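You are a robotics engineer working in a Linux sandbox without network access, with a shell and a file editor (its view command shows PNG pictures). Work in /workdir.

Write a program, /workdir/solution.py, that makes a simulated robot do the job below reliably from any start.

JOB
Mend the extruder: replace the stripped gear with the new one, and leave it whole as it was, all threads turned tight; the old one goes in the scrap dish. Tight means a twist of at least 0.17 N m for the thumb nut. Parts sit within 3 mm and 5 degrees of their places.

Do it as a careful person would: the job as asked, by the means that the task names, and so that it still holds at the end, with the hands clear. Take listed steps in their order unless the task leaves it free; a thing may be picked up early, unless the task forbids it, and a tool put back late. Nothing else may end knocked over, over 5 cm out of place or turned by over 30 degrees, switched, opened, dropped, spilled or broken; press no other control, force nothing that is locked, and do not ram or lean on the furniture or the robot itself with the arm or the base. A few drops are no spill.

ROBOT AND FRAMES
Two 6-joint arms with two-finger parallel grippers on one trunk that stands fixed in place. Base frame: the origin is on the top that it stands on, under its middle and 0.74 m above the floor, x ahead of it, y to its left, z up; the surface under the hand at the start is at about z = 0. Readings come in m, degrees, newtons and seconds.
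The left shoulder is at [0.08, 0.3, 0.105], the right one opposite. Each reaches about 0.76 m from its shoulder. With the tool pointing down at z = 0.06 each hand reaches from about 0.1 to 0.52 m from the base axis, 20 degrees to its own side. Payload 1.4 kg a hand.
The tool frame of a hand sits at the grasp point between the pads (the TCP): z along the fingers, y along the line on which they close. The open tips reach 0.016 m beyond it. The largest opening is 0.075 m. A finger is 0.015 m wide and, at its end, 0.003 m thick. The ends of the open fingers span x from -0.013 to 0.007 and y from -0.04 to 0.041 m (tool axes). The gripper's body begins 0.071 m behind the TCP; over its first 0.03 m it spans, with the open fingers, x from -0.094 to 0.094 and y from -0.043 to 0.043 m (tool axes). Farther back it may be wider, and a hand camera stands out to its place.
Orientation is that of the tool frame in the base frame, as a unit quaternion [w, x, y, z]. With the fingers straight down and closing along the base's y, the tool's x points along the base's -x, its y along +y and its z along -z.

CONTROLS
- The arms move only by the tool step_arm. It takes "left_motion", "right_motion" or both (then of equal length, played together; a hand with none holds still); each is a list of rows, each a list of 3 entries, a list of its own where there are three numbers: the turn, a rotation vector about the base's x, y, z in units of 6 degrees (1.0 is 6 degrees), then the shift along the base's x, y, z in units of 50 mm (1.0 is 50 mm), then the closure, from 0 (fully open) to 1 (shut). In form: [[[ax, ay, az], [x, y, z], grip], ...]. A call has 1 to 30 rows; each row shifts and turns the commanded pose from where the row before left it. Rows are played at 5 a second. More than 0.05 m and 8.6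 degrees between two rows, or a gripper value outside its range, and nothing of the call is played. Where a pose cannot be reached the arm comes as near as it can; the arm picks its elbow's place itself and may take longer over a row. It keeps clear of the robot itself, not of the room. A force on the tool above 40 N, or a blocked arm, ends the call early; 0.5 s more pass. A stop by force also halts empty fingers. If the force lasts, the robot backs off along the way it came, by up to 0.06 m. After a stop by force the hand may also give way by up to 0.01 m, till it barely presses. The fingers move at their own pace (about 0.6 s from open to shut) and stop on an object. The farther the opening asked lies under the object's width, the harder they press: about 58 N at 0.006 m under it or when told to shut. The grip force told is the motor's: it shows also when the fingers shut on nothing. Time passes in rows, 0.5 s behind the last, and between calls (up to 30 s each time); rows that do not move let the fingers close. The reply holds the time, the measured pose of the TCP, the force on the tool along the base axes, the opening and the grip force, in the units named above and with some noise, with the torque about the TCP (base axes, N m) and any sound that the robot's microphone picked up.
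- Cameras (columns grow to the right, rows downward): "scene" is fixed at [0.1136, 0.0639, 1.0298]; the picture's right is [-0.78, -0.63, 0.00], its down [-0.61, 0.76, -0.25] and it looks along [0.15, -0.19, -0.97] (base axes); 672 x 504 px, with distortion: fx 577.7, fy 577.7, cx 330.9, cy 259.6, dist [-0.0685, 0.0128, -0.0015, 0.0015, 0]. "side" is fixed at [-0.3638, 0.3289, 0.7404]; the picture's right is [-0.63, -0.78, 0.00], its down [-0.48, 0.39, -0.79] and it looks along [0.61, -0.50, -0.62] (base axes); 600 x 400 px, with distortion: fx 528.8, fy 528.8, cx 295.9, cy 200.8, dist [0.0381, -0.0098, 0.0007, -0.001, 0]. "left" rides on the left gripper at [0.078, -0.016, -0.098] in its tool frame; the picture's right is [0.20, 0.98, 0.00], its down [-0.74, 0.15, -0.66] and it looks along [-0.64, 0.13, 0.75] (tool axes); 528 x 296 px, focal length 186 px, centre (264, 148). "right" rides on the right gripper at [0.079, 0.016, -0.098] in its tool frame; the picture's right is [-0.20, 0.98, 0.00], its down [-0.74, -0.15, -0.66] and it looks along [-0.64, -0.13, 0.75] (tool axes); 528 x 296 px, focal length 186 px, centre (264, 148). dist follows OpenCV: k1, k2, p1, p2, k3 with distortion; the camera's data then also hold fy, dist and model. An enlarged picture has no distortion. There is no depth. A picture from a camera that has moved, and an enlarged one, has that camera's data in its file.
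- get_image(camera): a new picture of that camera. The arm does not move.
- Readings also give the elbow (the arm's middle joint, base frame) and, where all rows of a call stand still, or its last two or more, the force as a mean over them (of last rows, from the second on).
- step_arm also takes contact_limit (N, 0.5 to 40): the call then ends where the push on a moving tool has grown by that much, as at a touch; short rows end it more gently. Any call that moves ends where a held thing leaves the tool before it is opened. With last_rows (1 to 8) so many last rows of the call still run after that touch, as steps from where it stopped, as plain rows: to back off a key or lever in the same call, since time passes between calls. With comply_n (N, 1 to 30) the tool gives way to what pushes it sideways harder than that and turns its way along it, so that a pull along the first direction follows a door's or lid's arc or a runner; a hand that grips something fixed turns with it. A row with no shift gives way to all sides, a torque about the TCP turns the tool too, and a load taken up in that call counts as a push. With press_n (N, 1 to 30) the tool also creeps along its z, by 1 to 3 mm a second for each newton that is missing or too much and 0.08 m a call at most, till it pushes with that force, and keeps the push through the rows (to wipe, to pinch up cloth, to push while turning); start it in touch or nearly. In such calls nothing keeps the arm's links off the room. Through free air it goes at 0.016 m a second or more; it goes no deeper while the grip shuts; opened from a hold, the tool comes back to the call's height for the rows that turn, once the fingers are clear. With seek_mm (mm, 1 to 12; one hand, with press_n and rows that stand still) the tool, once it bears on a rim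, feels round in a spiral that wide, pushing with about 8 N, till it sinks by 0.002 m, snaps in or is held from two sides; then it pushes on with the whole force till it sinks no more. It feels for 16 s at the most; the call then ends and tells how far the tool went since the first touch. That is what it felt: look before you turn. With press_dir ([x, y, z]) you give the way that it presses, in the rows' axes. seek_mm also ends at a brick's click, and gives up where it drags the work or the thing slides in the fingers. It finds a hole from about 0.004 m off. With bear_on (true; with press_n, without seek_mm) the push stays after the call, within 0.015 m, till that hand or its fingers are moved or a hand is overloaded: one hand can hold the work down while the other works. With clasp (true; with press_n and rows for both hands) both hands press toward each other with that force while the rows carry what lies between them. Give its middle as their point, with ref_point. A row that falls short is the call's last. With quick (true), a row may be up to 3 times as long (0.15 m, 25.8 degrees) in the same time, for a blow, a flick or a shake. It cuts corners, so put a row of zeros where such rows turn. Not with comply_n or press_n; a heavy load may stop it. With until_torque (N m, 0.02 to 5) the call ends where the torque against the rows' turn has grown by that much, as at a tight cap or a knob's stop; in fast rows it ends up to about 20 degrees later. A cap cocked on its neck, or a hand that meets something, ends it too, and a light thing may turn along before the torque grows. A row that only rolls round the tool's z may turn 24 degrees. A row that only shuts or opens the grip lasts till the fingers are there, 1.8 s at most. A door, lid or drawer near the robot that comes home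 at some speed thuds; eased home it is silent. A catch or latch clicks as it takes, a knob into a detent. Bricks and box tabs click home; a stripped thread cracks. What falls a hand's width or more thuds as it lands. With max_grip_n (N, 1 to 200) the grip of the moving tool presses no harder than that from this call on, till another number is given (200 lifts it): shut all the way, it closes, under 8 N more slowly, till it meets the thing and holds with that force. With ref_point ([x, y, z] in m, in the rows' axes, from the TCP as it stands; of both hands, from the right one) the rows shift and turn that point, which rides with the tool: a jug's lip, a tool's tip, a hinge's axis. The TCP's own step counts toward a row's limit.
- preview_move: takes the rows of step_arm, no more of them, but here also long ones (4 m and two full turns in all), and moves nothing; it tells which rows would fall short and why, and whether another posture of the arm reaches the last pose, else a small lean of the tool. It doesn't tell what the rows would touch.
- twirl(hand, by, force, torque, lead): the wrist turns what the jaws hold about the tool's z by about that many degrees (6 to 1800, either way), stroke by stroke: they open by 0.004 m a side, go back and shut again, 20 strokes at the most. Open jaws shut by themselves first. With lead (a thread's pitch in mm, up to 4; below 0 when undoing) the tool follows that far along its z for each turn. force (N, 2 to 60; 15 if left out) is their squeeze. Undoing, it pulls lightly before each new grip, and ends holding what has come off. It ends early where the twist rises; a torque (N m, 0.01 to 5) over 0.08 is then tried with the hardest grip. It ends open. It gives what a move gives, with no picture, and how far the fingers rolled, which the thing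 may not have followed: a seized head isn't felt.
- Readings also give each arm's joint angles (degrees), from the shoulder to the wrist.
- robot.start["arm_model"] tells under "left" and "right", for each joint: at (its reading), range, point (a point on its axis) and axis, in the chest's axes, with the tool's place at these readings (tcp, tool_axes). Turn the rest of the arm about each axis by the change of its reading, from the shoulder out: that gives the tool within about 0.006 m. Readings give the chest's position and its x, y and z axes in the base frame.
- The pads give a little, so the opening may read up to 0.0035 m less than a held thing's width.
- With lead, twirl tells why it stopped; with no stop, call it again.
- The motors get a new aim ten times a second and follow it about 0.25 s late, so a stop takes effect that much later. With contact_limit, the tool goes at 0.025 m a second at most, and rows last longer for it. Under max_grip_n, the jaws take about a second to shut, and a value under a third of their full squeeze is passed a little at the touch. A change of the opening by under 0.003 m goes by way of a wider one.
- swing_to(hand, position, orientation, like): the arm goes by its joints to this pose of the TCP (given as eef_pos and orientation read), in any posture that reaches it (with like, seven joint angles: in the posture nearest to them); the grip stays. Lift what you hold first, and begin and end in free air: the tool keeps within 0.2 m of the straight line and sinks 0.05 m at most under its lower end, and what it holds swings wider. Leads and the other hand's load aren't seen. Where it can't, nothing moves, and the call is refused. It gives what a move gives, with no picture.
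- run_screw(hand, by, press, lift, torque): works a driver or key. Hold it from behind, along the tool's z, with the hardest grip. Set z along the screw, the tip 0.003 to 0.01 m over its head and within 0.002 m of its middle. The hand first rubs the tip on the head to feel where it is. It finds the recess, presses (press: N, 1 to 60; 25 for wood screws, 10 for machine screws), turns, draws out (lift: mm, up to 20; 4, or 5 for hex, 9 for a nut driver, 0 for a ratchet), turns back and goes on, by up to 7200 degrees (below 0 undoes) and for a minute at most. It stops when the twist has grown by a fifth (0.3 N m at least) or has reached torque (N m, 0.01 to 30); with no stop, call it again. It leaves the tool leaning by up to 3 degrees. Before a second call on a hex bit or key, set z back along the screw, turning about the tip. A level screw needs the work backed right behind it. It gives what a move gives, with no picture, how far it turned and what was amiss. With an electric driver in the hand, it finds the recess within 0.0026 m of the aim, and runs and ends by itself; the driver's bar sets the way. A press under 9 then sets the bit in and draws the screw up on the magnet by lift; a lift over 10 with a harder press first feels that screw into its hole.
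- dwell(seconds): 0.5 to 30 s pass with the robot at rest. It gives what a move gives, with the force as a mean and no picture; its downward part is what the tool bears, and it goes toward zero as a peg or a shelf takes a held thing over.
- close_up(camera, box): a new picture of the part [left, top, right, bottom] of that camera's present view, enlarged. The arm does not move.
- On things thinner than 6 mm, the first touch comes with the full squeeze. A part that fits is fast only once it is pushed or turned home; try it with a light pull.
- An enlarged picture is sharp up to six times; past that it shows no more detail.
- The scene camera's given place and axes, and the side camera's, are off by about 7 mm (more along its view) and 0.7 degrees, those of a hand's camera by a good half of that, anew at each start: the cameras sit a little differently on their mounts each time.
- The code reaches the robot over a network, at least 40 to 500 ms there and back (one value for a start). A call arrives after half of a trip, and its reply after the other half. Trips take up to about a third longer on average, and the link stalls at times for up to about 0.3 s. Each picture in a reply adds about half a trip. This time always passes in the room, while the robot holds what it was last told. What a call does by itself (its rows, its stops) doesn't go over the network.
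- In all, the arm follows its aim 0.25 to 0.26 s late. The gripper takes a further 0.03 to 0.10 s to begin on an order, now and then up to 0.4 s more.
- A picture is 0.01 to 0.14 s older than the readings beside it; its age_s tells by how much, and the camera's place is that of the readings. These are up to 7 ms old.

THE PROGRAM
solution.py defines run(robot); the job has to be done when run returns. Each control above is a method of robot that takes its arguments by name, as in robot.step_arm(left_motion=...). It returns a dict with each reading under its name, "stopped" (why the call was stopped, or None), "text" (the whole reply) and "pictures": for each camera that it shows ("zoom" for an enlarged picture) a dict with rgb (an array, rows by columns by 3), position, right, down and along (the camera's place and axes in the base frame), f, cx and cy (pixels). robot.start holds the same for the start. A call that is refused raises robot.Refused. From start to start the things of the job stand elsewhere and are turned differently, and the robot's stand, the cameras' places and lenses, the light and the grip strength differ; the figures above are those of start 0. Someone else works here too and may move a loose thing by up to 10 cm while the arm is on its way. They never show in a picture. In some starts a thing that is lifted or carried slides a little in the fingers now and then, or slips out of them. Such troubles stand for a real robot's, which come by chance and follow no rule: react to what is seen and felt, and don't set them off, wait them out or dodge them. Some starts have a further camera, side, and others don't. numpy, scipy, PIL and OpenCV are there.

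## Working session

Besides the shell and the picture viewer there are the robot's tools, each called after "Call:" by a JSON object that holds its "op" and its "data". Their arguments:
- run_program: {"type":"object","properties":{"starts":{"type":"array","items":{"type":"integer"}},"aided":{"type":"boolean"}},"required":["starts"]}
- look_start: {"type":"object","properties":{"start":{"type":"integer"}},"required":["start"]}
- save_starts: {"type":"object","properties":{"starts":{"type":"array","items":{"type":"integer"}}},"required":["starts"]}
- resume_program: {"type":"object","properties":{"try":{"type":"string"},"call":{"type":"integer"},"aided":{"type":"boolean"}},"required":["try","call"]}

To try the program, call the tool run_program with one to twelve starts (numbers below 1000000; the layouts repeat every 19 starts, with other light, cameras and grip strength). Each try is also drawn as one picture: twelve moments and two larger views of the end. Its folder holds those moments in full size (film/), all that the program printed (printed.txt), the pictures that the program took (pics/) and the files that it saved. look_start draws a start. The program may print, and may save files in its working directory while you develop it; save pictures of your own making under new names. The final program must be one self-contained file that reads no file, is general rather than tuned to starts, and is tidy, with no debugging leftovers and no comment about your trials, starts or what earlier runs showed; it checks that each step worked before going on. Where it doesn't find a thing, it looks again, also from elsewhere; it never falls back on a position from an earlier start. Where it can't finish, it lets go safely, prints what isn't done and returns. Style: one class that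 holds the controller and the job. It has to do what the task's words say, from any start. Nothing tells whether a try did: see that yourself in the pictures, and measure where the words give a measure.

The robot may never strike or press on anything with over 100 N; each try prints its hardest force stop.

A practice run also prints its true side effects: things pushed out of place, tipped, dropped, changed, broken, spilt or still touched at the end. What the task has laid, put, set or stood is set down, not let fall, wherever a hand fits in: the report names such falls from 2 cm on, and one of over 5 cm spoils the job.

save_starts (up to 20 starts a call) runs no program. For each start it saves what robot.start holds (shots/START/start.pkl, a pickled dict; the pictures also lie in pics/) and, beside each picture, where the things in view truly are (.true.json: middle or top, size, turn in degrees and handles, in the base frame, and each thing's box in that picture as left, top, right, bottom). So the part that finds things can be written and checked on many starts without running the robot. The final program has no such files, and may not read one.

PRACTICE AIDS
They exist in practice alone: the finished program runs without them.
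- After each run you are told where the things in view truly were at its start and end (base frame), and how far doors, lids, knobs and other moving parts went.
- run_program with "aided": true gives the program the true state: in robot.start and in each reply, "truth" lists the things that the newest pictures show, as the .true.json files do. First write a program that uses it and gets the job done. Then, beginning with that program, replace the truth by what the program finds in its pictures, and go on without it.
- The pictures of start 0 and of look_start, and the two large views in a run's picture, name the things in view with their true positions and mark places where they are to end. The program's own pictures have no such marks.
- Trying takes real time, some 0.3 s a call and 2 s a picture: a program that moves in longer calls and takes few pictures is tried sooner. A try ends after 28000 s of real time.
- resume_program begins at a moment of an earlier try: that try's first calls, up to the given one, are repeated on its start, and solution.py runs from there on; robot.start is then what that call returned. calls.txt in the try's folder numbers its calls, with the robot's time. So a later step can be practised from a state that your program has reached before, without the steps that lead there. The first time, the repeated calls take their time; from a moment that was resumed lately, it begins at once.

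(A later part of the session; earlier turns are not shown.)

View /tmp/a.png

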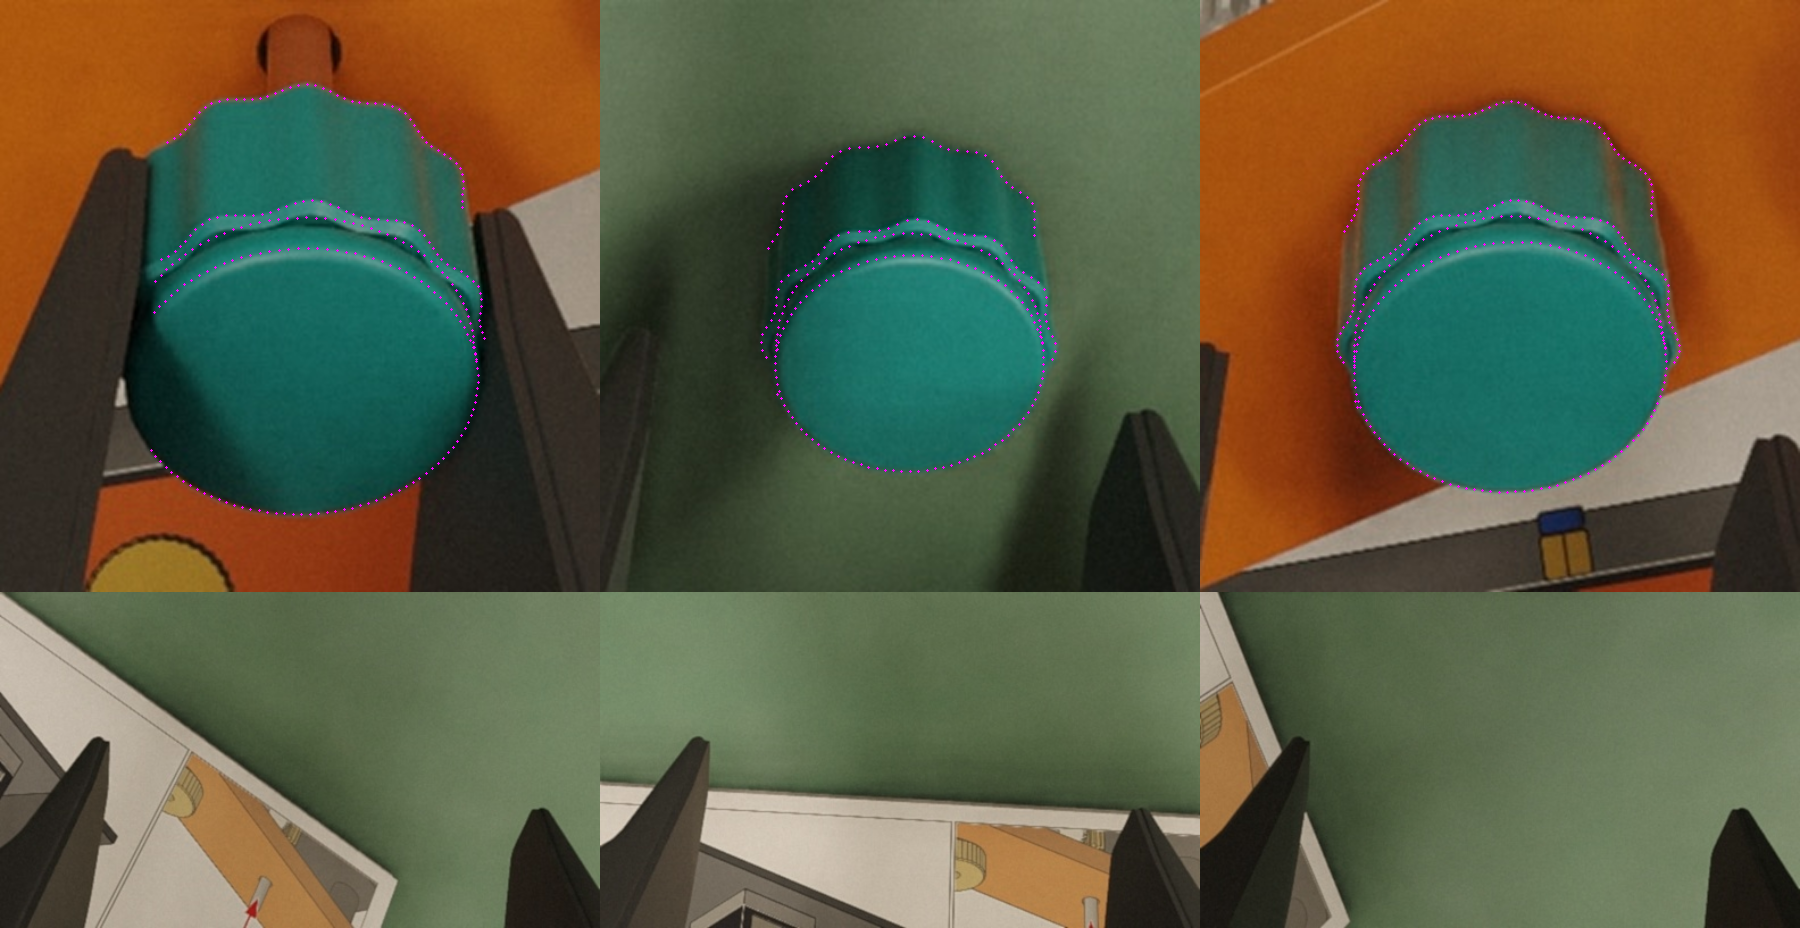

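```bash
cd /workdir/dev; wc -l src/*.py; cat src/10_head.py src/20_arm.py
```

```text
  328 src/10_head.py
  234 src/20_arm.py
  111 src/30_fit.py
  149 src/40_see.py
  182 src/45_find.py
  205 src/50_plan.py
  245 src/60_handle.py
  187 src/70_job.py
    2 src/90_run.py
 1643 total
"""Replace the stripped gear of the extruder and build it up again.

The arms' readings are some millimetres and degrees off, so every fine move is
guided by the hand camera: the outlines of known shapes are fitted to its
pictures, and each fit of the extruder also corrects a model of that arm.
Lengths are in metres, poses are 4 x 4 matrices, and the world frame is the one
in which the scene camera sees the table.
"""
from collections import namedtuple
from functools import lru_cache
from types import SimpleNamespace

import cv2
import numpy as np
from scipy.spatial import ConvexHull
from scipy.spatial.transform import Rotation

# An upright box (half sizes a, b) or cylinder (radius a, b None) from z0 to z1, perhaps with
# some teeth of some depth. Solids without `edges` only hide what lies behind them.
Solid = namedtuple("Solid", "x y a b z0 z1 edges teeth depth", defaults=(True, 0, 0))

# A kind of part: its shape standing on z = 0, the height of the grasp point over its foot, its
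# width there, and how far over its seat it is when it meets its pin and when it slides no farther.
Kind = namedtuple("Kind", "solids grip width pin stop")
COVER = Kind([Solid(0, 0, 0.068, 0.022, 0, 0.010)], 0.0177, 0.044, 0.025, 0.0)
NUT = Kind([Solid(0, 0, 0.01256, None, 0.0049, 0.0134)], 0.0185, 0.025, 0.011, 0.0043)
KNOB = Kind([Solid(0, 0, 0.01257, None, 0.0007, 0.0136), Solid(0, 0, 0.0115, None, 0.0134, 0.0172)],
            0.018, 0.025, 0.013, 0.0)
GEAR = Kind([Solid(0, 0, 0.0192, None, 0.0006, 0.0095, teeth=46, depth=0.0018),
             Solid(0, 0, 0.00795, None, 0.0095, 0.0198), Solid(0, 0, 0.00274, None, 0.0194, 0.0195)],
            0.027, 0.0155, 0.020, 0.0)

STUD_X, SHAFT_X, AXLE_X = 0.056, -0.009, 0.015
# Each part's kind, its colour, and its seat in the extruder's frame as x and z.
PARTS = {
    "feed knob": (KNOB, "teal", SHAFT_X, 0.094),
    "first thumb nut": (NUT, "warm", -STUD_X, 0.092),
    "second thumb nut": (NUT, "warm", STUD_X, 0.092),
    "cover": (COVER, "warm", 0.0, 0.082),
    "stripped gear": (GEAR, "warm", AXLE_X, 0.059),
    "new gear": (GEAR, "white", AXLE_X, 0.059),
}
# The extruder's foot, deck, motor, legs, fittings, pinion, shaft and studs.
FRAME = [
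    Solid(0, 0, 0.085, 0.035, 0.0039, 0.004),
    Solid(0, 0, 0.0677, 0.022, 0.0507, 0.0557),
    Solid(SHAFT_X, 0, 0.021, 0.021, 0.010, 0.050, False),
    *(Solid(x, 0, 0.005, 0.022, 0.004, 0.050, False) for x in (-0.054, 0.054)),
    Solid(0.012, 0, 0.005, 0.037, 0.042, 0.052, False),
    Solid(SHAFT_X, 0, 0.0075, None, 0.058, 0.067, False),
    Solid(SHAFT_X, 0, 0.0024, None, 0.069, 0.1068),
    *(Solid(x, 0, 0.0024, None, 0.082, 0.1025) for x in (-STUD_X, STUD_X)),
]
# What lies under the cover: its two posts, and the gear's axle and washer.
INSIDE = [
    *(Solid(x, 0, 0.0078, None, 0.0565, 0.0817) for x in (-STUD_X, STUD_X)),
    Solid(AXLE_X, 0, 0.0023, None, 0.059, 0.0785),
    Solid(AXLE_X, 0, 0.007, None, 0.0585, 0.059),
]
DISH, DISH_FLOOR = Solid(0, 0, 0.055, 0.045, 0, 0.025), 0.004
DISH_WALLS = [*(Solid(x, 0, 0.002, 0.045, 0, 0.025) for x in (-0.053, 0.053)),
              *(Solid(0, y, 0.055, 0.002, 0, 0.025) for y in (-0.043, 0.043))]
# The leaflet's easel from the side, as y and z of its foot, top and back, and half its width.
EASEL, EASEL_HALF = np.array([(-0.0965, 0), (0.06, 0.265), (0.0965, 0)]), 0.21
TABLE_GREEN = np.array([0.39, 0.52, 0.42], np.float32)

PITCH = 0.0008
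# The twist to which a nut is turned and the least that is accepted, both with room for the
# wrist's friction over the 0.17 N m that make it tight.
TIGHT, TIGHT_ENOUGH = 0.40, 0.29

# Sections of a finger in tool axes: z, least x, greatest x, thickness.
FINGER = [(0.016, -0.005, 0.0065, 0.003), (-0.006, -0.026, 0.007, 0.008), (-0.032, -0.053, 0.008, 0.021),
          (-0.048, -0.092, 0.008, 0.042), (-0.068, -0.092, 0.008, 0.042)]
FINGERTIP = np.array([0.0058, 0, 0.0155])
# The carriage, wrist, camera stalk and camera as boxes: least x, greatest x, half width, two z.
HAND = [(-0.095, 0.008, 0.05, -0.052, -0.105), (-0.08, -0.012, 0.034, -0.105, -0.22),
        (-0.012, 0.064, 0.018, -0.106, -0.128), (0.064, 0.096, 0.03, -0.086, -0.125)]
FULL_OPENING = 0.075
JOINTS = [0, 1, 3, 4, 5, 6]
# The play in each joint, and all that is unknown of an arm at first (see make_arm).
PLAY = np.radians([0.2, 0.12, 0.12, 0.25, 0.3, 0.3])
FIRST_DOUBT = np.diag(np.r_[np.radians([1.5, 1.2, 1.2, 2.5, 2.5, 3.0]), 0.012, 0.012,
                            [0.001] * 3, np.radians([0.4] * 3), PLAY] ** 2)
DOWN = np.diag([-1.0, 1.0, -1.0])


class Trouble(Exception):
    """A step did not work."""


def turn(vector):
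    return Rotation.from_rotvec(vector).as_matrix()


def turn_vector(matrix):
    return Rotation.from_matrix(matrix).as_rotvec()


def about_z(degrees):
    return turn([0, 0, np.radians(degrees)])


def pose(rotation=None, position=(0, 0, 0)):
    result = np.eye(4)
    result[:3, 3] = position
    if rotation is not None:
        result[:3, :3] = rotation
    return result


def shift(x=0.0, y=0.0, z=0.0):
    return pose(None, (x, y, z))


def inverse(t):
    return pose(t[:3, :3].T, -t[:3, :3].T @ t[:3, 3])


def apply(t, points):
    return np.asarray(points) @ t[:3, :3].T + t[:3, 3]


def small_pose(step):
    """The pose for a shift step[:3] and a turn step[3:]."""
    return pose(turn(step[3:]), step[:3])


def pose_step(t):
    return np.r_[t[:3, 3], turn_vector(t[:3, :3])]


def difference(goal, now):
    """Shift and turn, in the outer frame's axes, that lead from one pose to another."""
    return np.r_[goal[:3, 3] - now[:3, 3], turn_vector(goal[:3, :3] @ now[:3, :3].T)]


def heading(t):
    return np.degrees(np.arctan2(t[1, 0], t[0, 0]))


def tilt(t):
    return np.degrees(np.arccos(min(1.0, abs(t[2, 2]))))


def pointing_down(position, yaw):
    return pose(about_z(yaw) @ DOWN, position)


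def turned(degrees):
    return pose(about_z(degrees))


def spread(position, degrees):
    """A 6 x 6 covariance of a pose from its standard deviations."""
    return np.diag(np.r_[np.broadcast_to(position, 3), np.radians(np.broadcast_to(degrees, 3))] ** 2)


def placed(solids, x, z, edges=True):
    return [s._replace(x=s.x + x, z0=s.z0 + z, z1=s.z1 + z, edges=s.edges and edges) for s in solids]


def corners(solid):
    if solid.b is None:
        angles = np.arange(12) * np.pi / 6
        ring = solid.a * np.c_[np.cos(angles), np.sin(angles)]
    else:
        ring = np.array([[-1, -1], [1, -1], [1, 1], [-1, 1]]) * [solid.a, solid.b]
    return np.array([(solid.x + x, solid.y + y, z) for z in (solid.z0, solid.z1) for x, y in ring])


def points_of(solids):
    return np.vstack([corners(solid) for solid in solids])


def skin(first, second, spacing=0.01):
    """Points on the surface of the body between two level rectangles (z, x0, x1, y0, y1)."""
    ends = np.array([first, second])
    sizes = np.ptp(ends[:, 0]), (ends[:, 2] - ends[:, 1]).max(), (ends[:, 4] - ends[:, 3]).max()
    grid = np.stack(np.meshgrid(*(np.linspace(0, 1, int(size / spacing) + 2) for size in sizes)), -1).reshape(-1, 3)
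    w, u, v = grid[((grid == 0) | (grid == 1)).any(1)].T
    z, x0, x1, y0, y1 = (ends[0] + w[:, None] * (ends[1] - ends[0])).T
    return np.c_[x0 + u * (x1 - x0), y0 + v * (y1 - y0), z]


def solid_skin(solid):
    sides = -solid.a, solid.a, -(solid.b or solid.a), solid.b or solid.a
    points = skin((solid.z0, *sides), (solid.z1, *sides), 0.008)
    if solid.b is None:
        points[:, :2] *= solid.a / np.maximum(np.hypot(*points[:, :2].T), solid.a)[:, None]
    return points


def faces(points):
    """The planes that bound the convex hull of some points."""
    return np.unique(ConvexHull(points).equations.round(7), axis=0)


@lru_cache(maxsize=256)
def solid_faces(solid):
    return faces(corners(solid))


def gaps(bodies, points):
    """How far each point lies, at least, from the nearest of some convex bodies."""
    planes = np.vstack(bodies)
    firsts = np.cumsum([0, *map(len, bodies[:-1])])
    return np.maximum.reduceat(points @ planes[:, :3].T + planes[:, 3], firsts, axis=1).min(1)


def hidden(planes, eye, points, grow):
    """Which points a convex body, grown a little, hides from the eye."""
    rays = points - eye
    rate = rays @ planes[:, :3].T
    room = grow - planes[:, 3] - planes[:, :3] @ eye
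    cross = room / np.where(np.abs(rate) < 1e-9, 1e-9, rate)
    enter = np.where(rate < -1e-9, cross, 0).max(1)
    leave = np.where(rate < -1e-9, 1, cross).min(1)
    return (enter < leave) & (enter < 1 - 3 * grow / np.linalg.norm(rays, axis=1))


def tooth_outline(solid, eye, spacing):
    """Rows of point and tangent along the wavy rims of a toothed cylinder."""
    count = 4 * solid.teeth * max(1, round(np.pi * solid.a / solid.teeth / spacing / 2))
    angles = np.arange(count) * 2 * np.pi / count
    outward = np.c_[np.cos(angles), np.sin(angles), 0 * angles]
    sunk = solid.depth * (1 - np.cos(solid.teeth * angles)) / 2
    slant = solid.depth * solid.teeth * np.sin(solid.teeth * angles) / 2 / solid.a
    tangents = (np.cross((0, 0, 1), outward) - slant[:, None] * outward) / np.hypot(1, slant)[:, None]
    rim = (solid.a - sunk)[:, None] * outward + (solid.x, solid.y, 0)
    facing = (((eye - rim) * outward).sum(1) > 0) & (np.abs(slant) < 1) & (sunk < 0.0015)
    return np.vstack([np.c_[rim + (0, 0, z), tangents][facing | seen]
                      for z, seen in ((solid.z1, eye[2] > solid.z1), (solid.z0, eye[2] < solid.z0))])


def outline(solid, eye, spacing):
    """Rows of point and tangent along the edges that face the eye."""
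    if solid.teeth:
        return tooth_outline(solid, eye, spacing)
    if solid.b is None:
        angles = np.linspace(0, 2 * np.pi, max(12, int(2 * np.pi * solid.a / spacing)), endpoint=False)
        normals = np.c_[np.cos(angles), np.sin(angles)]
        rim = solid.a * normals
    else:
        sides = []
        for normal, depth, half in (((1, 0), solid.a, solid.b), ((0, 1), solid.b, solid.a),
                                    ((-1, 0), solid.a, solid.b), ((0, -1), solid.b, solid.a)):
            for along in np.arange(spacing / 2 - half, half, spacing):
                sides.append((*normal, depth * normal[0] - along * normal[1], depth * normal[1] + along * normal[0]))
        normals, rim = np.hsplit(np.array(sides), 2)
    rim = rim + (solid.x, solid.y)
    facing = ((eye[:2] - rim) * normals).sum(1) > 0
    zero = np.zeros(len(rim))
    rows = [np.c_[rim, zero + z, -normals[:, 1], normals[:, 0], zero][facing | seen]
            for z, seen in ((solid.z1, eye[2] > solid.z1), (solid.z0, eye[2] < solid.z0))]
    if solid.b is None:
        for i in np.flatnonzero(facing != np.roll(facing, 1)):
            normal = normals[i] + normals[i - 1]
            normal /= np.linalg.norm(normal)
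            rows += [[(*((solid.x, solid.y) + solid.a * normal), z, 0, 0, 1)]
                     for z in np.arange(solid.z0 + spacing / 2, solid.z1, spacing)]
    return np.vstack(rows)


def camera_pose(picture):
    axes = np.c_[picture["right"], picture["down"], picture["along"]]
    return pose(Rotation.from_matrix(axes).as_matrix(), picture["position"])


def pixels(picture, points):
    """Where points, given in the camera's frame, show in a picture."""
    depth = np.maximum(points[..., 2:], 1e-3)
    return points[..., :2] / depth * picture["f"] + (picture["cx"] - 0.5, picture["cy"] - 0.5)


def sample(image, places):
    places = places.astype(np.float32)
    return cv2.remap(image, places[..., 0], places[..., 1], cv2.INTER_LINEAR, borderMode=cv2.BORDER_REPLICATE)


def in_picture(picture, places, margin=2):
    rows, columns = picture["rgb"].shape[:2]
    return ((places >= margin) & (places < (columns - 1 - margin, rows - 1 - margin))).all(-1)


def colours(picture):
    """Masks of the colours that tell the things apart, balanced by the table's green."""
    image = cv2.GaussianBlur(picture["rgb"].astype(np.float32) / 255, (0, 0), 0.7)
    red, green, blue = cv2.split(image)
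    table = (green > 1.06 * red) & (green > 1.08 * blue) & (green > 0.15) & (red > 0.5 * green)
    if table.mean() > 0.03:
        image *= TABLE_GREEN / np.median(image[table], axis=0)
    hue, strength, light = cv2.split(cv2.cvtColor(image, cv2.COLOR_RGB2HSV))
    masks = {
        "table": (hue > 95) & (hue < 165) & (strength > 0.14) & (strength < 0.5) & (light > 0.12),
        "white": (strength < 0.14) & (light > 0.42),
        "red": ((hue < 10) | (hue > 335)) & (strength > 0.4) & (light > 0.12),
        "warm": (hue >= 10) & (hue < 85) & (strength > 0.38) & (light > 0.1),
        "teal": (hue > 165) & (hue < 210) & (strength > 0.45) & (light > 0.1),
    }
    return {name: mask.astype(np.float32) for name, mask in masks.items()}


def pattern(solid, hollow=0.0):
    """Points that show a solid's colour in a picture, and points just around it."""
    def ring(grown):
        if solid.b is None:
            rim = corners(solid._replace(a=solid.a + grown))[:12, :2]
        else:
            a, b = solid.a + grown, solid.b + grown
            rim = np.array([(u * a, v * b) for u in np.linspace(-1, 1, 7) for v in np.linspace(-1, 1, 5)
                            if 1 in (abs(u), abs(v))])
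        return np.c_[rim, np.full(len(rim), (solid.z0 + solid.z1) / 2)]

    depth = (solid.b or solid.a) - hollow
    return np.vstack([ring(-0.002), ring(-0.6 * depth)]), np.vstack([ring(0.004), ring(0.009)])


def easel_pattern():
    """Points on the leaflet's sheet, and points just past its foot and sides."""
    def sheet(across, up):
        return [(u * EASEL_HALF, *(EASEL[0] + v * (EASEL[1] - EASEL[0]))) for u in across for v in up]

    across = np.linspace(-0.97, 0.97, 9)
    return (np.array(sheet(across, (0.02, 0.1, 0.3, 0.6, 0.9))),
            np.array(sheet(across, (-0.02, -0.07)) + sheet((-1.12, -1.04, 1.04, 1.12), (0.05, 0.15, 0.3))))


class ExtruderRepair:
    """The controller for both arms and the job itself."""

    def __init__(self, robot):
        self.robot = robot
        self.state = robot.start
        self.random = np.random.default_rng(0)
        self.arms = [self.make_arm(name) for name in ("left", "right")]
        self.finger_skin = np.vstack([skin((*a[:3], 0, a[3]), (*b[:3], 0, b[3])) for a, b in zip(FINGER, FINGER[1:])])
        self.hand_skin = np.vstack([skin((z0, x0, x1, -y, y), (z1, x0, x1, -y, y), 0.012)
                                    for x0, x1, y, z0, z1 in HAND])
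        # A part is mounted (`raised` over its seat), held (`in_hand`), lying (`pose`) or else lost.
        self.parts = [SimpleNamespace(name=name, kind=kind, colour=colour, seat=shift(x, 0, z), raised=0.0,
                                      mounted=name != "new gear", in_hand=None, pose=None, solids=kind.solids,
                                      pattern=pattern(kind.solids[0], 0.008 if kind is GEAR else 0))
                      for name, (kind, colour, x, z) in PARTS.items()]
        self.knob, *self.nuts, self.cover, self.old_gear, self.new_gear = self.parts
        self.dish = SimpleNamespace(name="scrap dish", kind=None, colour="red", pose=None, solids=DISH_WALLS,
                                    pattern=pattern(DISH))
        self.extruder = self.easel = self.overview = self.bare = self.kept_free = self.worker = None

    # The arms' models

    def make_arm(self, name):
        """An arm's chain of joints and what is known of its errors: joint offsets (6),
        place of its foot (2), seat of its hand (6) and play in the joints (6)."""
        model = self.state["arm_model"][name]
        chest = np.array(self.state["chest position"])
        axes = np.array(model["axis"])[JOINTS]
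        arm = SimpleNamespace(
            name=name,
            zero=np.radians(model["at"])[JOINTS],
            limits=np.radians(model["range"])[JOINTS],
            points=np.array(model["point"])[JOINTS] + chest,
            axes=axes / np.linalg.norm(axes, axis=1, keepdims=True),
            tool=pose(Rotation.from_matrix(np.transpose(model["tool_axes"])).as_matrix(), model["tcp"] + chest),
            errors=np.zeros(20), doubt=FIRST_DOUBT, lens=self.state["pictures"][name],
            opening=FULL_OPENING, calibrated=False, resting=False, holds=None)
        arm.angles = arm.aim = arm.zero
        arm.nominal_mount = inverse(self.reading(arm)) @ camera_pose(arm.lens)
        arm.mount = arm.nominal_mount
        outward = 15 * np.sign(arm.points[0, 1])
        arm.rest = pointing_down(np.r_[arm.points[0, :2], 0.16] + about_z(outward) @ [0.21, 0, 0], outward)
        return arm

    @staticmethod
    def chain(arm, angles):
        """The tool's pose at these joint angles, and its Jacobian."""
        link, axes, points = np.eye(4), [], []
        for axis, point, angle in zip(arm.axes, arm.points, angles - arm.zero):
            axes.append(link[:3, :3] @ axis)
            points.append(apply(link, point))
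            rotation = cv2.Rodrigues(axis * angle)[0]
            link = link @ pose(rotation, point - rotation @ point)
        tool = link @ arm.tool
        return tool, np.vstack([np.cross(axes, tool[:3, 3] - points).T, np.transpose(axes)])

    def reading(self, arm):
        w, x, y, z = self.state[arm.name + "_orientation"]
        return pose(Rotation.from_quat([x, y, z, w]).as_matrix(), self.state[arm.name + "_eef_pos"])

    def tool_at(self, arm, angles, errors=None):
        """Where the tool truly is when the joints read these angles."""
        e = arm.errors if errors is None else errors
        return shift(*e[6:8]) @ self.chain(arm, angles + e[:6] + e[14:])[0] @ small_pose(e[8:14])

    def tool(self, arm):
        return self.tool_at(arm, arm.angles)

    def joints_for(self, arm, goal, margin=1.5):
        """Joint readings that bring the tool truly to a pose, or None if it is out of reach."""
        e = arm.errors
        goal = shift(*-e[6:8]) @ goal @ inverse(small_pose(e[8:14]))
        forward = -goal[:3, 0]
        outward = goal[:3, 3] + 0.044 * forward - 0.17 * goal[:3, 2] - arm.points[0]
        bearing = np.arctan2(outward[1], outward[0])
        roll = (np.arctan2(forward[1], forward[0]) - bearing + np.pi) % (2 * np.pi) - np.pi
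        angles = np.array([bearing * arm.axes[0, 2], 0.2, 1.6, 1.3, np.pi / 2, roll * np.sign(arm.axes[5, 2])])
        for _ in range(20):
            now, jacobian = self.chain(arm, angles)
            miss = difference(goal, now)
            if np.abs(miss).max() < 1e-5:
                angles = angles - e[:6] - e[14:]
                room = np.minimum(angles - arm.limits[:, 0], arm.limits[:, 1] - angles)
                return angles if room.min() > np.radians(margin) and angles[2] > np.radians(20) else None
            step = np.linalg.solve(jacobian.T @ jacobian + 1e-6 * np.eye(6), jacobian.T @ miss)
            angles = angles + step * min(1.0, 0.5 / np.abs(step).max())
        return None

    def leaning(self, arm, goal, most=36):
        """A pose, leaned outward as little as it takes to reach it, or None."""
        outward = goal[:3, 3] - arm.points[0]
        axis = np.array([outward[1], -outward[0], 0]) / np.hypot(*outward[:2])
        for lean in range(0, most + 1, 4):
            leaned = pose(turn(axis * np.radians(lean)) @ goal[:3, :3], goal[:3, 3])
            if self.joints_for(arm, leaned, margin=3) is not None:
                return leaned
        return None

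    @staticmethod
    def bearing(arm, position):
        """The direction in which a position lies from an arm's foot."""
        return np.degrees(np.arctan2(*(position[:2] - arm.points[0, :2])[::-1]))

    def other(self, arm):
        return self.arms[arm is self.arms[0]]

    def width(self, arm):
        return self.state[arm.name + "_width"]

    def push(self, arm):
        """The upward force on the tool."""
        return self.state.get(arm.name + "_mean force", self.state[arm.name + "_wrist_force"])[2]

    def twist(self, arm):
        return self.state[arm.name + "_ft_torque"][2]

    def note(self, arm, angles, reading):
        """Take in an arm's joint readings, sharpened by the reading of its tool. What was
        known of the play in a joint fades as that joint moves."""
        now, jacobian = self.chain(arm, angles)
        weighted = jacobian.T * [100, 100, 100, 1, 1, 1]
        angles = angles + np.linalg.solve(weighted @ jacobian + np.eye(6), weighted @ difference(reading, now))
        travel = np.degrees(np.abs(angles - arm.angles))
        kept = np.r_[np.ones(14), np.exp(-np.maximum(travel - 0.05, 0))]
        arm.errors *= kept
        arm.doubt = arm.doubt * np.outer(kept, kept) + np.diag(
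            np.r_[np.radians(0.015) ** 2 * travel, np.zeros(8), PLAY ** 2 * (1 - kept[14:] ** 2)])
        arm.angles = angles

    # Moving

    def play(self, arm, steps, rest=0, **options):
        """Play rows, each a shift and a turn in the base's axes, then some rows at rest.
        Returns whether a torque limit ended them; any other stop is a trouble."""
        grip = float(np.clip(1 - arm.opening / FULL_OPENING, 0, 1))
        rows = [[(np.degrees(step[3:]) / 6).tolist(), (step[:3] / 0.05).tolist(), grip]
                for step in [*steps, *np.zeros((rest, 6))]]
        arm.resting = False
        for first in range(0, len(rows), 30):
            self.state = self.robot.step_arm(**{arm.name + "_motion": rows[first:first + 30]}, **options)
            for each in self.arms:
                self.note(each, np.radians(self.state[each.name + "_joint angles"])[JOINTS], self.reading(each))
            stopped = self.state["stopped"]
            if stopped:
                arm.aim = arm.angles
            if arm.holds and self.width(arm) < arm.holds.kind.width / 2:
                part, arm.holds = arm.holds, None
                raise Trouble(f"the {part.name} slipped out of the fingers")
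            if stopped and "until_torque" in options and "torque" in stopped:
                return True
            if stopped:
                raise Trouble(f"the {arm.name} hand was {stopped}")
        return False

    def follow(self, arm, way, pace=0.025, roll=0.13, rest=2, touching=False, grip_first=False, **options):
        """Move smoothly through joint readings, by at most `pace` and `roll` a row.

        `arm.aim` is where the soft joints would rest if nothing held the tool: while it
        is `touching`, the tool presses the harder the farther it stays from there.
        """
        way = np.array([arm.aim, *way])
        poses = [self.chain(arm, angles)[0] for angles in way]
        legs = [difference(b, a) for a, b in zip(poses, poses[1:])]
        turns = [max(np.linalg.norm(leg[3:]), np.abs(change).max()) for leg, change in zip(legs, np.diff(way, axis=0))]
        rows = np.r_[0, np.cumsum([max(np.linalg.norm(leg[:3]) / pace, angle / roll, 1e-6)
                                   for leg, angle in zip(legs, turns)])]
        share = np.linspace(0, 1, int(np.ceil(rows[-1] * 1.2)) + 1)
        share = np.r_[[0] * grip_first, 0.6 * share + 0.4 * share ** 2 * (3 - 2 * share)]
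        poses = [self.chain(arm, np.array([np.interp(at, rows, joint) for joint in way.T]))[0]
                 for at in share * rows[-1]]
        steps = [difference(b, a).round(7) for a, b in zip(poses, poses[1:])]
        if max(np.linalg.norm(step[3:]) for step in steps) > 0.148:
            options["quick"] = True
        stopped = self.play(arm, steps, rest, **options)
        arm.aim = way[-1] if touching and not stopped else arm.angles
        return stopped

    def aim(self, arm):
        return self.tool_at(arm, arm.aim)

    def move(self, arm, goal, **options):
        """Move the tool in a straight line to a pose."""
        now = self.aim(arm)
        step = difference(goal, now)
        count = int(max(np.linalg.norm(step[:3]) / 0.015, np.linalg.norm(step[3:]) / 0.15)) + 1
        way = [self.joints_for(arm, pose(turn(step[3:] * k) @ now[:3, :3], now[:3, 3] + step[:3] * k), 0.5)
               for k in np.arange(1, count + 1) / count]
        if way[-1] is None:
            raise Trouble(f"the {arm.name} hand does not reach {goal[:3, 3].round(3)}")
        return self.follow(arm, [angles for angles in way if angles is not None], **options)

    def settle(self, arm, goal, within=0.0006):
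        """Move to a pose in free air, and correct what the joints' friction leaves over."""
        for _ in range(7):
            miss = difference(goal, self.tool(arm))
            level = np.linalg.norm(miss[3:]) < 0.012
            if level and np.linalg.norm(miss[:2]) < within and abs(miss[2]) < 1.5 * within:
                return
            if np.linalg.norm(miss[:3]) > 0.005 or np.linalg.norm(miss[3:]) > 0.04:
                self.move(arm, goal, pace=0.012)
            else:
                self.play(arm, [miss * np.repeat([0.7, 0.2 if level else 0.7], 3)], rest=2)
                arm.aim = arm.angles
            if self.push(arm) > 22:
                raise Trouble(f"the {arm.name} hand has met something")
        if np.linalg.norm(difference(goal, self.tool(arm))[:3]) > within + 0.003:
            raise Trouble(f"the {arm.name} hand does not get to {goal[:3, 3].round(3)}")

    def set_opening(self, arm, opening, rest=1):
        arm.opening = opening
        self.play(arm, [], rest)

    def lower(self, arm, depth, force=4.0, step=0.002):
        """Go down in short steps until the tool bears on something. Returns whether it does."""
        free = self.push(arm)
        for count in range(int(np.ceil(depth / step))):
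            self.move(arm, shift(z=-step) @ self.aim(arm), touching=True)
            if count == 0:
                free = max(free, min(self.push(arm), free + 3))
            elif self.push(arm) - free > force:
                return True
        return False

    def relax(self, arm):
        """Stop pressing, and stay in place."""
        self.follow(arm, [arm.angles], touching=True)

    def rise(self, arm, height):
        """Go straight up, leaning where the reach ends."""
        goal = shift(z=height) @ self.tool(arm)
        leaned = goal if self.joints_for(arm, goal, 0.5) is not None else self.leaning(arm, goal)
        self.move(arm, goal if leaned is None else leaned, pace=0.01)
```

```bash
cd /workdir/dev; cat src/30_fit.py
```

```text
    # Fitting outlines to pictures

    @staticmethod
    def visible_edges(picture, solids, seen_as, screens):
        """Visible edge points of a shape: in its frame, in the picture, their normals
        there, and how they move in the picture with the shape's pose."""
        eye = inverse(seen_as)[:3, 3]
        spacing = float(np.clip(4 * np.linalg.norm(eye) / picture["f"], 0.0006, 0.002))
        bodies = [solid_faces(solid) for solid in solids]
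        rows = []
        for i, solid in enumerate(solids):
            if solid.edges:
                part = outline(solid, eye, spacing)
                for j, body in enumerate(bodies):
                    if j != i:
                        part = part[~hidden(body, eye, part[:, :3], 0.0005)]
                rows.append(part)
        rows = np.vstack(rows)
        for screen in screens:
            rows = rows[~hidden(screen, np.zeros(3), apply(seen_as, rows[:, :3]), 0.0007)]
        rows = rows[in_picture(picture, pixels(picture, apply(seen_as, rows[:, :3])))]
        points = rows[:, :3]

        def moved(by):
            return (pixels(picture, apply(seen_as, points + 1e-5 * by)) - places) / 1e-5

        places = pixels(picture, apply(seen_as, points))
        tangents = moved(rows[:, 3:])
        normals = tangents[:, ::-1] * (1, -1) / (np.linalg.norm(tangents, axis=1, keepdims=True) + 1e-9)
        rates = np.stack([moved(axis) for axis in np.eye(3)]
                         + [moved(np.cross(axis, points)) for axis in np.eye(3)], -1)
        return places, normals, rates

    @staticmethod
    def nearest_edges(image, places, normals, reach):
        """Distance along each normal to the likeliest edge, and how clear that edge is."""
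        steps = np.arange(-reach - 2, reach + 2.01, 0.5)
        line = places[:, None] + steps[:, None] * normals[:, None]
        sideways = normals[:, None, ::-1] * (1, -1)
        profile = sum(sample(image, line + k * sideways) for k in (-1.5, 0, 1.5)) / 3
        change = np.linalg.norm(profile[:, 4:] - profile[:, :-4], axis=2)
        before, here, after = change[:, :-2], change[:, 1:-1], change[:, 2:]
        steps = steps[3:-3]
        score = ((here >= before) & (here > after)) * np.sqrt(np.minimum(here, 60)) * np.exp(-(steps / reach) ** 2)
        best = np.arange(len(places)), score.argmax(1)
        bend = np.minimum(before[best] - 2 * here[best] + after[best], -1e-6)
        distance = steps[best[1]] + np.clip(0.25 * (before[best] - after[best]) / bend, -0.5, 0.5)
        return distance, np.clip((here[best] - 4) / 16, 0, 1) * (score[best] > 0)

    def likely_steps(self, image, places, normals, rates, doubt):
        """Search the poses that the doubt allows for those whose outline lies on edges."""
        pick = np.linspace(0, len(places) - 1, min(len(places), 200)).astype(int)
        places, normals, rates = places[pick], normals[pick], rates[pick]
        gx, gy = (cv2.Sobel(image, cv2.CV_32F, *d) / 8 for d in ((1, 0), (0, 1)))
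        tensor = np.dstack([(gx * gx).sum(2), (gx * gy).sum(2), (gy * gy).sum(2)])
        tensor /= (tensor[..., :1] + tensor[..., 2:]) + 40
        weights = np.c_[normals[:, 0] ** 2 - 0.3, 2 * normals[:, 0] * normals[:, 1], normals[:, 1] ** 2 - 0.3]
        root = np.linalg.cholesky(doubt)
        extent = np.sqrt(((rates @ root) ** 2).sum((1, 2)).mean())
        draws, width = np.zeros((1, 6)), 1.2
        while True:
            blur = max(1.0, extent * width / 6)
            field = cv2.GaussianBlur(tensor, (0, 0), blur)
            draws = draws[self.random.integers(len(draws), size=1500)] + self.random.normal(0, width, (1500, 6))
            where = places + np.einsum("pik,nk->npi", rates @ root, draws)
            score = (sample(field, where) * weights).sum(2).mean(1) * np.exp(-0.004 * (draws ** 2).sum(1))
            draws = draws[np.argsort(-score)[:60]]
            if blur == 1.0:
                return draws[[0, 15, 40]] @ root.T
            width *= 0.5

    def refine(self, picture, image, solids, seen_as, step, doubt, screens):
        """Draw a shape's outline onto the edges near it, beginning a step away from `seen_as`."""
        unit, prior = max(1.0, picture["f"] / 600), np.linalg.inv(doubt)
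        for reach in (5, 4, 3, 2, 2):
            places, normals, rates = self.visible_edges(picture, solids, seen_as @ small_pose(step), screens)
            if len(places) < 20:
                return SimpleNamespace(share=0.0, merit=-np.inf)
            distance, clarity = self.nearest_edges(image, places, normals, reach * unit)
            slope = np.einsum("pi,pik->pk", normals, rates)
            change = np.zeros(6)
            for _ in range(5):
                miss = (distance - slope @ change) / unit
                weight = clarity / (1 + (miss / (0.3 * reach)) ** 2) ** 2 / unit ** 2
                information = slope.T @ (slope * weight[:, None])
                change = np.linalg.solve(information + prior, slope.T @ (weight * distance) - prior @ step)
            step = step + change
        return SimpleNamespace(
            pose=seen_as @ small_pose(step), information=information,
            share=np.mean((np.abs(miss) < 1.2) & (clarity > 0.15)),
            merit=np.mean(np.minimum(1, 2 * clarity) / (1 + miss ** 2)) - 0.002 * step @ prior @ step)

    def fit(self, picture, solids, seen_as, doubt, screens=()):
        """Fit a shape to a picture, starting from its pose `seen_as` in the camera's frame.

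        Returns the better pose, the information that the picture holds on it, and the
        share of the outline that lies on edges.
        """
        image = cv2.GaussianBlur(picture["rgb"].astype(np.float32), (0, 0), 0.8)
        best = SimpleNamespace(share=0.0, merit=-np.inf)
        places, normals, rates = self.visible_edges(picture, solids, seen_as, screens)
        if len(places) < 20:
            return best
        for _ in range(2):
            for step in [np.zeros(6), *self.likely_steps(image, places, normals, rates, doubt)]:
                best = max(best, self.refine(picture, image, solids, seen_as, step, doubt, screens),
                           key=lambda found: found.merit)
            if best.share > 0.85:
                break
        return best
```

```bash
cd /workdir/dev; cat src/40_see.py
```

```text
    # Seeing with a hand camera

    def camera(self, arm, errors=None):
        return self.tool_at(arm, arm.angles, errors) @ arm.mount

    def hand_picture(self, arm, points=None, margin=0.01):
        """A picture from a hand, enlarged around some points if they are given."""
        whole = arm.lens
        size = np.array(whole["rgb"].shape[1::-1])
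        middle, zoom = size / 2, 1.0
        if points is not None:
            seen = apply(inverse(self.camera(arm)), points)
            places = pixels(whole, seen)
            pad = margin * whole["f"] / max(np.median(seen[:, 2]), 0.05)
            low, high = np.clip(places.min(0) - pad, 0, size), np.clip(places.max(0) + pad, 0, size)
            zoom = float(np.clip((size / np.maximum(high - low, 1)).min(), 1, 6))
            middle = np.clip((low + high) / 2, size / zoom / 2, size - size / zoom / 2)
        box = np.r_[middle - size / zoom / 2, middle + size / zoom / 2].round().astype(int).tolist()
        picture = self.robot.close_up(camera=arm.name, box=box)["pictures"]["zoom"]
        self.note(arm, arm.angles, camera_pose(picture) @ inverse(arm.nominal_mount))
        return dict(picture, pose=self.camera(arm))

    def screens(self, arm, held=True):
        """The fingers, and what they hold, as bodies in the camera's frame."""
        half = self.width(arm) / 2
        bodies = [[(x, side * (half + out), z) for z, low, high, thick in FINGER[k:k + 2]
                   for x in (low, high) for out in (0, thick)] for side in (1, -1) for k in range(len(FINGER) - 1)]
        if held and arm.holds:
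            bodies += [apply(arm.holds.in_hand, corners(solid)) for solid in arm.holds.solids]
        return [faces(apply(inverse(arm.mount), body)) for body in bodies]

    def find_fingertips(self, arm):
        """Correct the camera's place on the hand by where the open fingertips show."""
        picture = self.hand_picture(arm, apply(self.tool(arm), FINGERTIP + [[0, -0.04, 0], [0, 0.04, 0]]), 0.012)
        ys, zs = np.arange(-0.056, 0.056, 1e-4), np.arange(0.036, -0.012, -1e-4)
        plane = np.stack(np.broadcast_arrays(FINGERTIP[0], ys[None], zs[:, None]), -1)
        image = sample(cv2.GaussianBlur(picture["rgb"].astype(np.float32), (0, 0), 0.8),
                       pixels(picture, apply(inverse(arm.nominal_mount), plane)))
        colour = 2 * image[..., 1] - (image[..., 0] + image[..., 2]) / 2
        tips = []
        for side in (ys < 0, ys > 0):
            half = colour[:, side]
            finger, table = np.percentile(half[-60:], 12), np.median(half[:250])
            count, labels, stats, _ = cv2.connectedComponentsWithStats((half < (finger + table) / 2).astype(np.uint8))
            if table - finger < 20 or count < 2:
                return False
            blob = labels == 1 + stats[1:, cv2.CC_STAT_AREA].argmax()
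            top = np.argmax(blob.sum(1) >= 12)
            end = blob[top + 10:top + 20]
            if not (0 < top < len(zs) - 40 and 20 < end.sum(1).mean() < 50):
                return False
            tips.append((FINGERTIP[0], ys[side][end.any(0)].mean(), zs[top]))
        tips, eye = np.array(tips), arm.nominal_mount[:3, 3]
        offset = FINGERTIP - eye - (tips.mean(0) - eye) * (FULL_OPENING + 0.0033) / (tips[1, 1] - tips[0, 1])
        if abs(tips[1, 2] - tips[0, 2]) > 0.003 or np.linalg.norm(offset) > 0.014:
            return False
        arm.mount = shift(*offset) @ arm.nominal_mount
        return True

    def extruder_shape(self, without=None):
        """The extruder's solids as it stands now; `without` a part, that one shows no edges."""
        solids = FRAME + placed(INSIDE, 0, 0, not self.cover.mounted)
        for part in self.parts:
            if part.mounted:
                shows = part is not without and not (part.kind is GEAR and self.cover.mounted)
                solids += placed(part.solids, part.seat[0, 3], part.seat[2, 3] + part.raised, shows)
        return solids

    def where(self, part):
        return self.extruder @ shift(z=part.raised) @ part.seat if part.mounted else part.pose

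    def sight(self, arm, picture, solids, where, loose, least):
        """Fit a shape whose pose is known to within `loose`, and correct the arm's model by it.
        Returns the shape's pose, or None if less than a share `least` of its outline shows."""
        def seen_with(errors):
            return inverse(self.camera(arm, errors)) @ where

        errors, before = arm.errors, seen_with(arm.errors)
        slope = np.transpose([pose_step(inverse(before) @ seen_with(errors + 1e-5 * e)) / 1e-5 for e in np.eye(20)])
        doubt = slope @ arm.doubt @ slope.T + loose
        found = self.fit(picture, solids, before, doubt, self.screens(arm))
        if found.share < least:
            return None
        gain = arm.doubt @ slope.T @ np.linalg.inv(doubt)
        for _ in range(2):
            step = pose_step(inverse(seen_with(arm.errors)) @ found.pose)
            arm.errors = errors + gain @ (step + slope @ (arm.errors - errors))
        left = np.linalg.inv(np.linalg.inv(doubt) + found.information / 4)
        arm.doubt = arm.doubt - gain @ (doubt - left) @ gain.T
        return self.camera(arm) @ found.pose

    def sight_extruder(self, arm, without=None):
        """Correct an arm's model by a picture of the extruder."""
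        solids = self.extruder_shape(without)
        for more_doubt in (0, 0.02, 0.2):
            arm.doubt = arm.doubt + more_doubt * FIRST_DOUBT
            picture = self.hand_picture(arm, apply(self.extruder, points_of(solids)), 0.004 if arm.calibrated else 0.02)
            if self.sight(arm, picture, solids, self.extruder, spread(0.0001, 0.05), 0.62) is not None:
                return
        raise Trouble(f"the {arm.name} camera does not make out the extruder")

    def sight_lying(self, arm, part):
        """Measure where a part lies. If it is not about there, it counts as lost."""
        picture = self.hand_picture(arm, apply(part.pose, points_of(part.solids)), 0.012)
        loose = spread([0.004, 0.004, 0.0005], [0.3, 0.3, 3 if part.kind is COVER else 0.1])
        seen = self.sight(arm, picture, part.solids, part.pose, loose, 0.5)
        if seen is None or not self.shows(dict(picture, pose=self.camera(arm)), part, seen):
            part.pose = None
            raise Trouble(f"the {part.name} is not where it was")
        part.pose = pose(about_z(heading(seen)), seen[:3, 3])
        if part.kind is COVER:
            # The hole for the shaft tells the cover's ends apart.
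            spots = [[(x + dx, dy, 0.010) for dx in (-0.001, 0.001) for dy in (-0.001, 0.001)]
                     for x in (SHAFT_X, -SHAFT_X, 0)]
            places = pixels(picture, apply(inverse(self.camera(arm)) @ seen, spots))
            hole, mirrored, plain = sample(picture["rgb"].astype(np.float32), places).mean(1)
            if np.linalg.norm(mirrored - plain) > 2 * np.linalg.norm(hole - plain) + 10:
                part.pose = part.pose @ turned(180)
                raise Trouble("the cover lies the other way round")

    def sight_held(self, arm):
        """Measure how the hand holds its part."""
        part = arm.holds
        for scale in (1, 3):
            points = apply(self.tool(arm) @ part.in_hand, points_of(part.solids))
            doubt = spread([0.002 * scale, 0.0004, 0.002 * scale], [0.4, 2.5 * scale, 0.4])
            found = self.fit(self.hand_picture(arm, points, 0.006 * scale), part.solids,
                             inverse(arm.mount) @ part.in_hand, doubt, self.screens(arm, held=False))
            if found.share > 0.55:
                part.in_hand = arm.mount @ found.pose
                return
        raise Trouble(f"the {part.name} is not made out in the hand")

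    def sight_mounted(self, arm, part):
        """Measure how far over its seat a part sits. Returns whether it is upright on its pin."""
        self.sight_extruder(arm, without=part)
        where = self.where(part)
        picture = self.hand_picture(arm, apply(where, points_of(part.solids)), 0.008)
        rest = [solid for solid in self.extruder_shape(part) if solid.edges]
        screens = self.screens(arm) + [faces(apply(inverse(picture["pose"]) @ self.extruder, corners(solid)))
                                       for solid in rest]
        found = self.fit(picture, part.solids, inverse(picture["pose"]) @ where,
                         spread([0.0005, 0.0005, 0.003], [1.5, 1.5, 0.3]), screens)
        if found.share < 0.5 or not self.shows(picture, part, picture["pose"] @ found.pose):
            return False
        off = inverse(self.extruder @ part.seat) @ picture["pose"] @ found.pose
        part.raised = off[2, 3]
        return np.hypot(*off[:2, 3]) < 0.0025 and tilt(off) < 4
```

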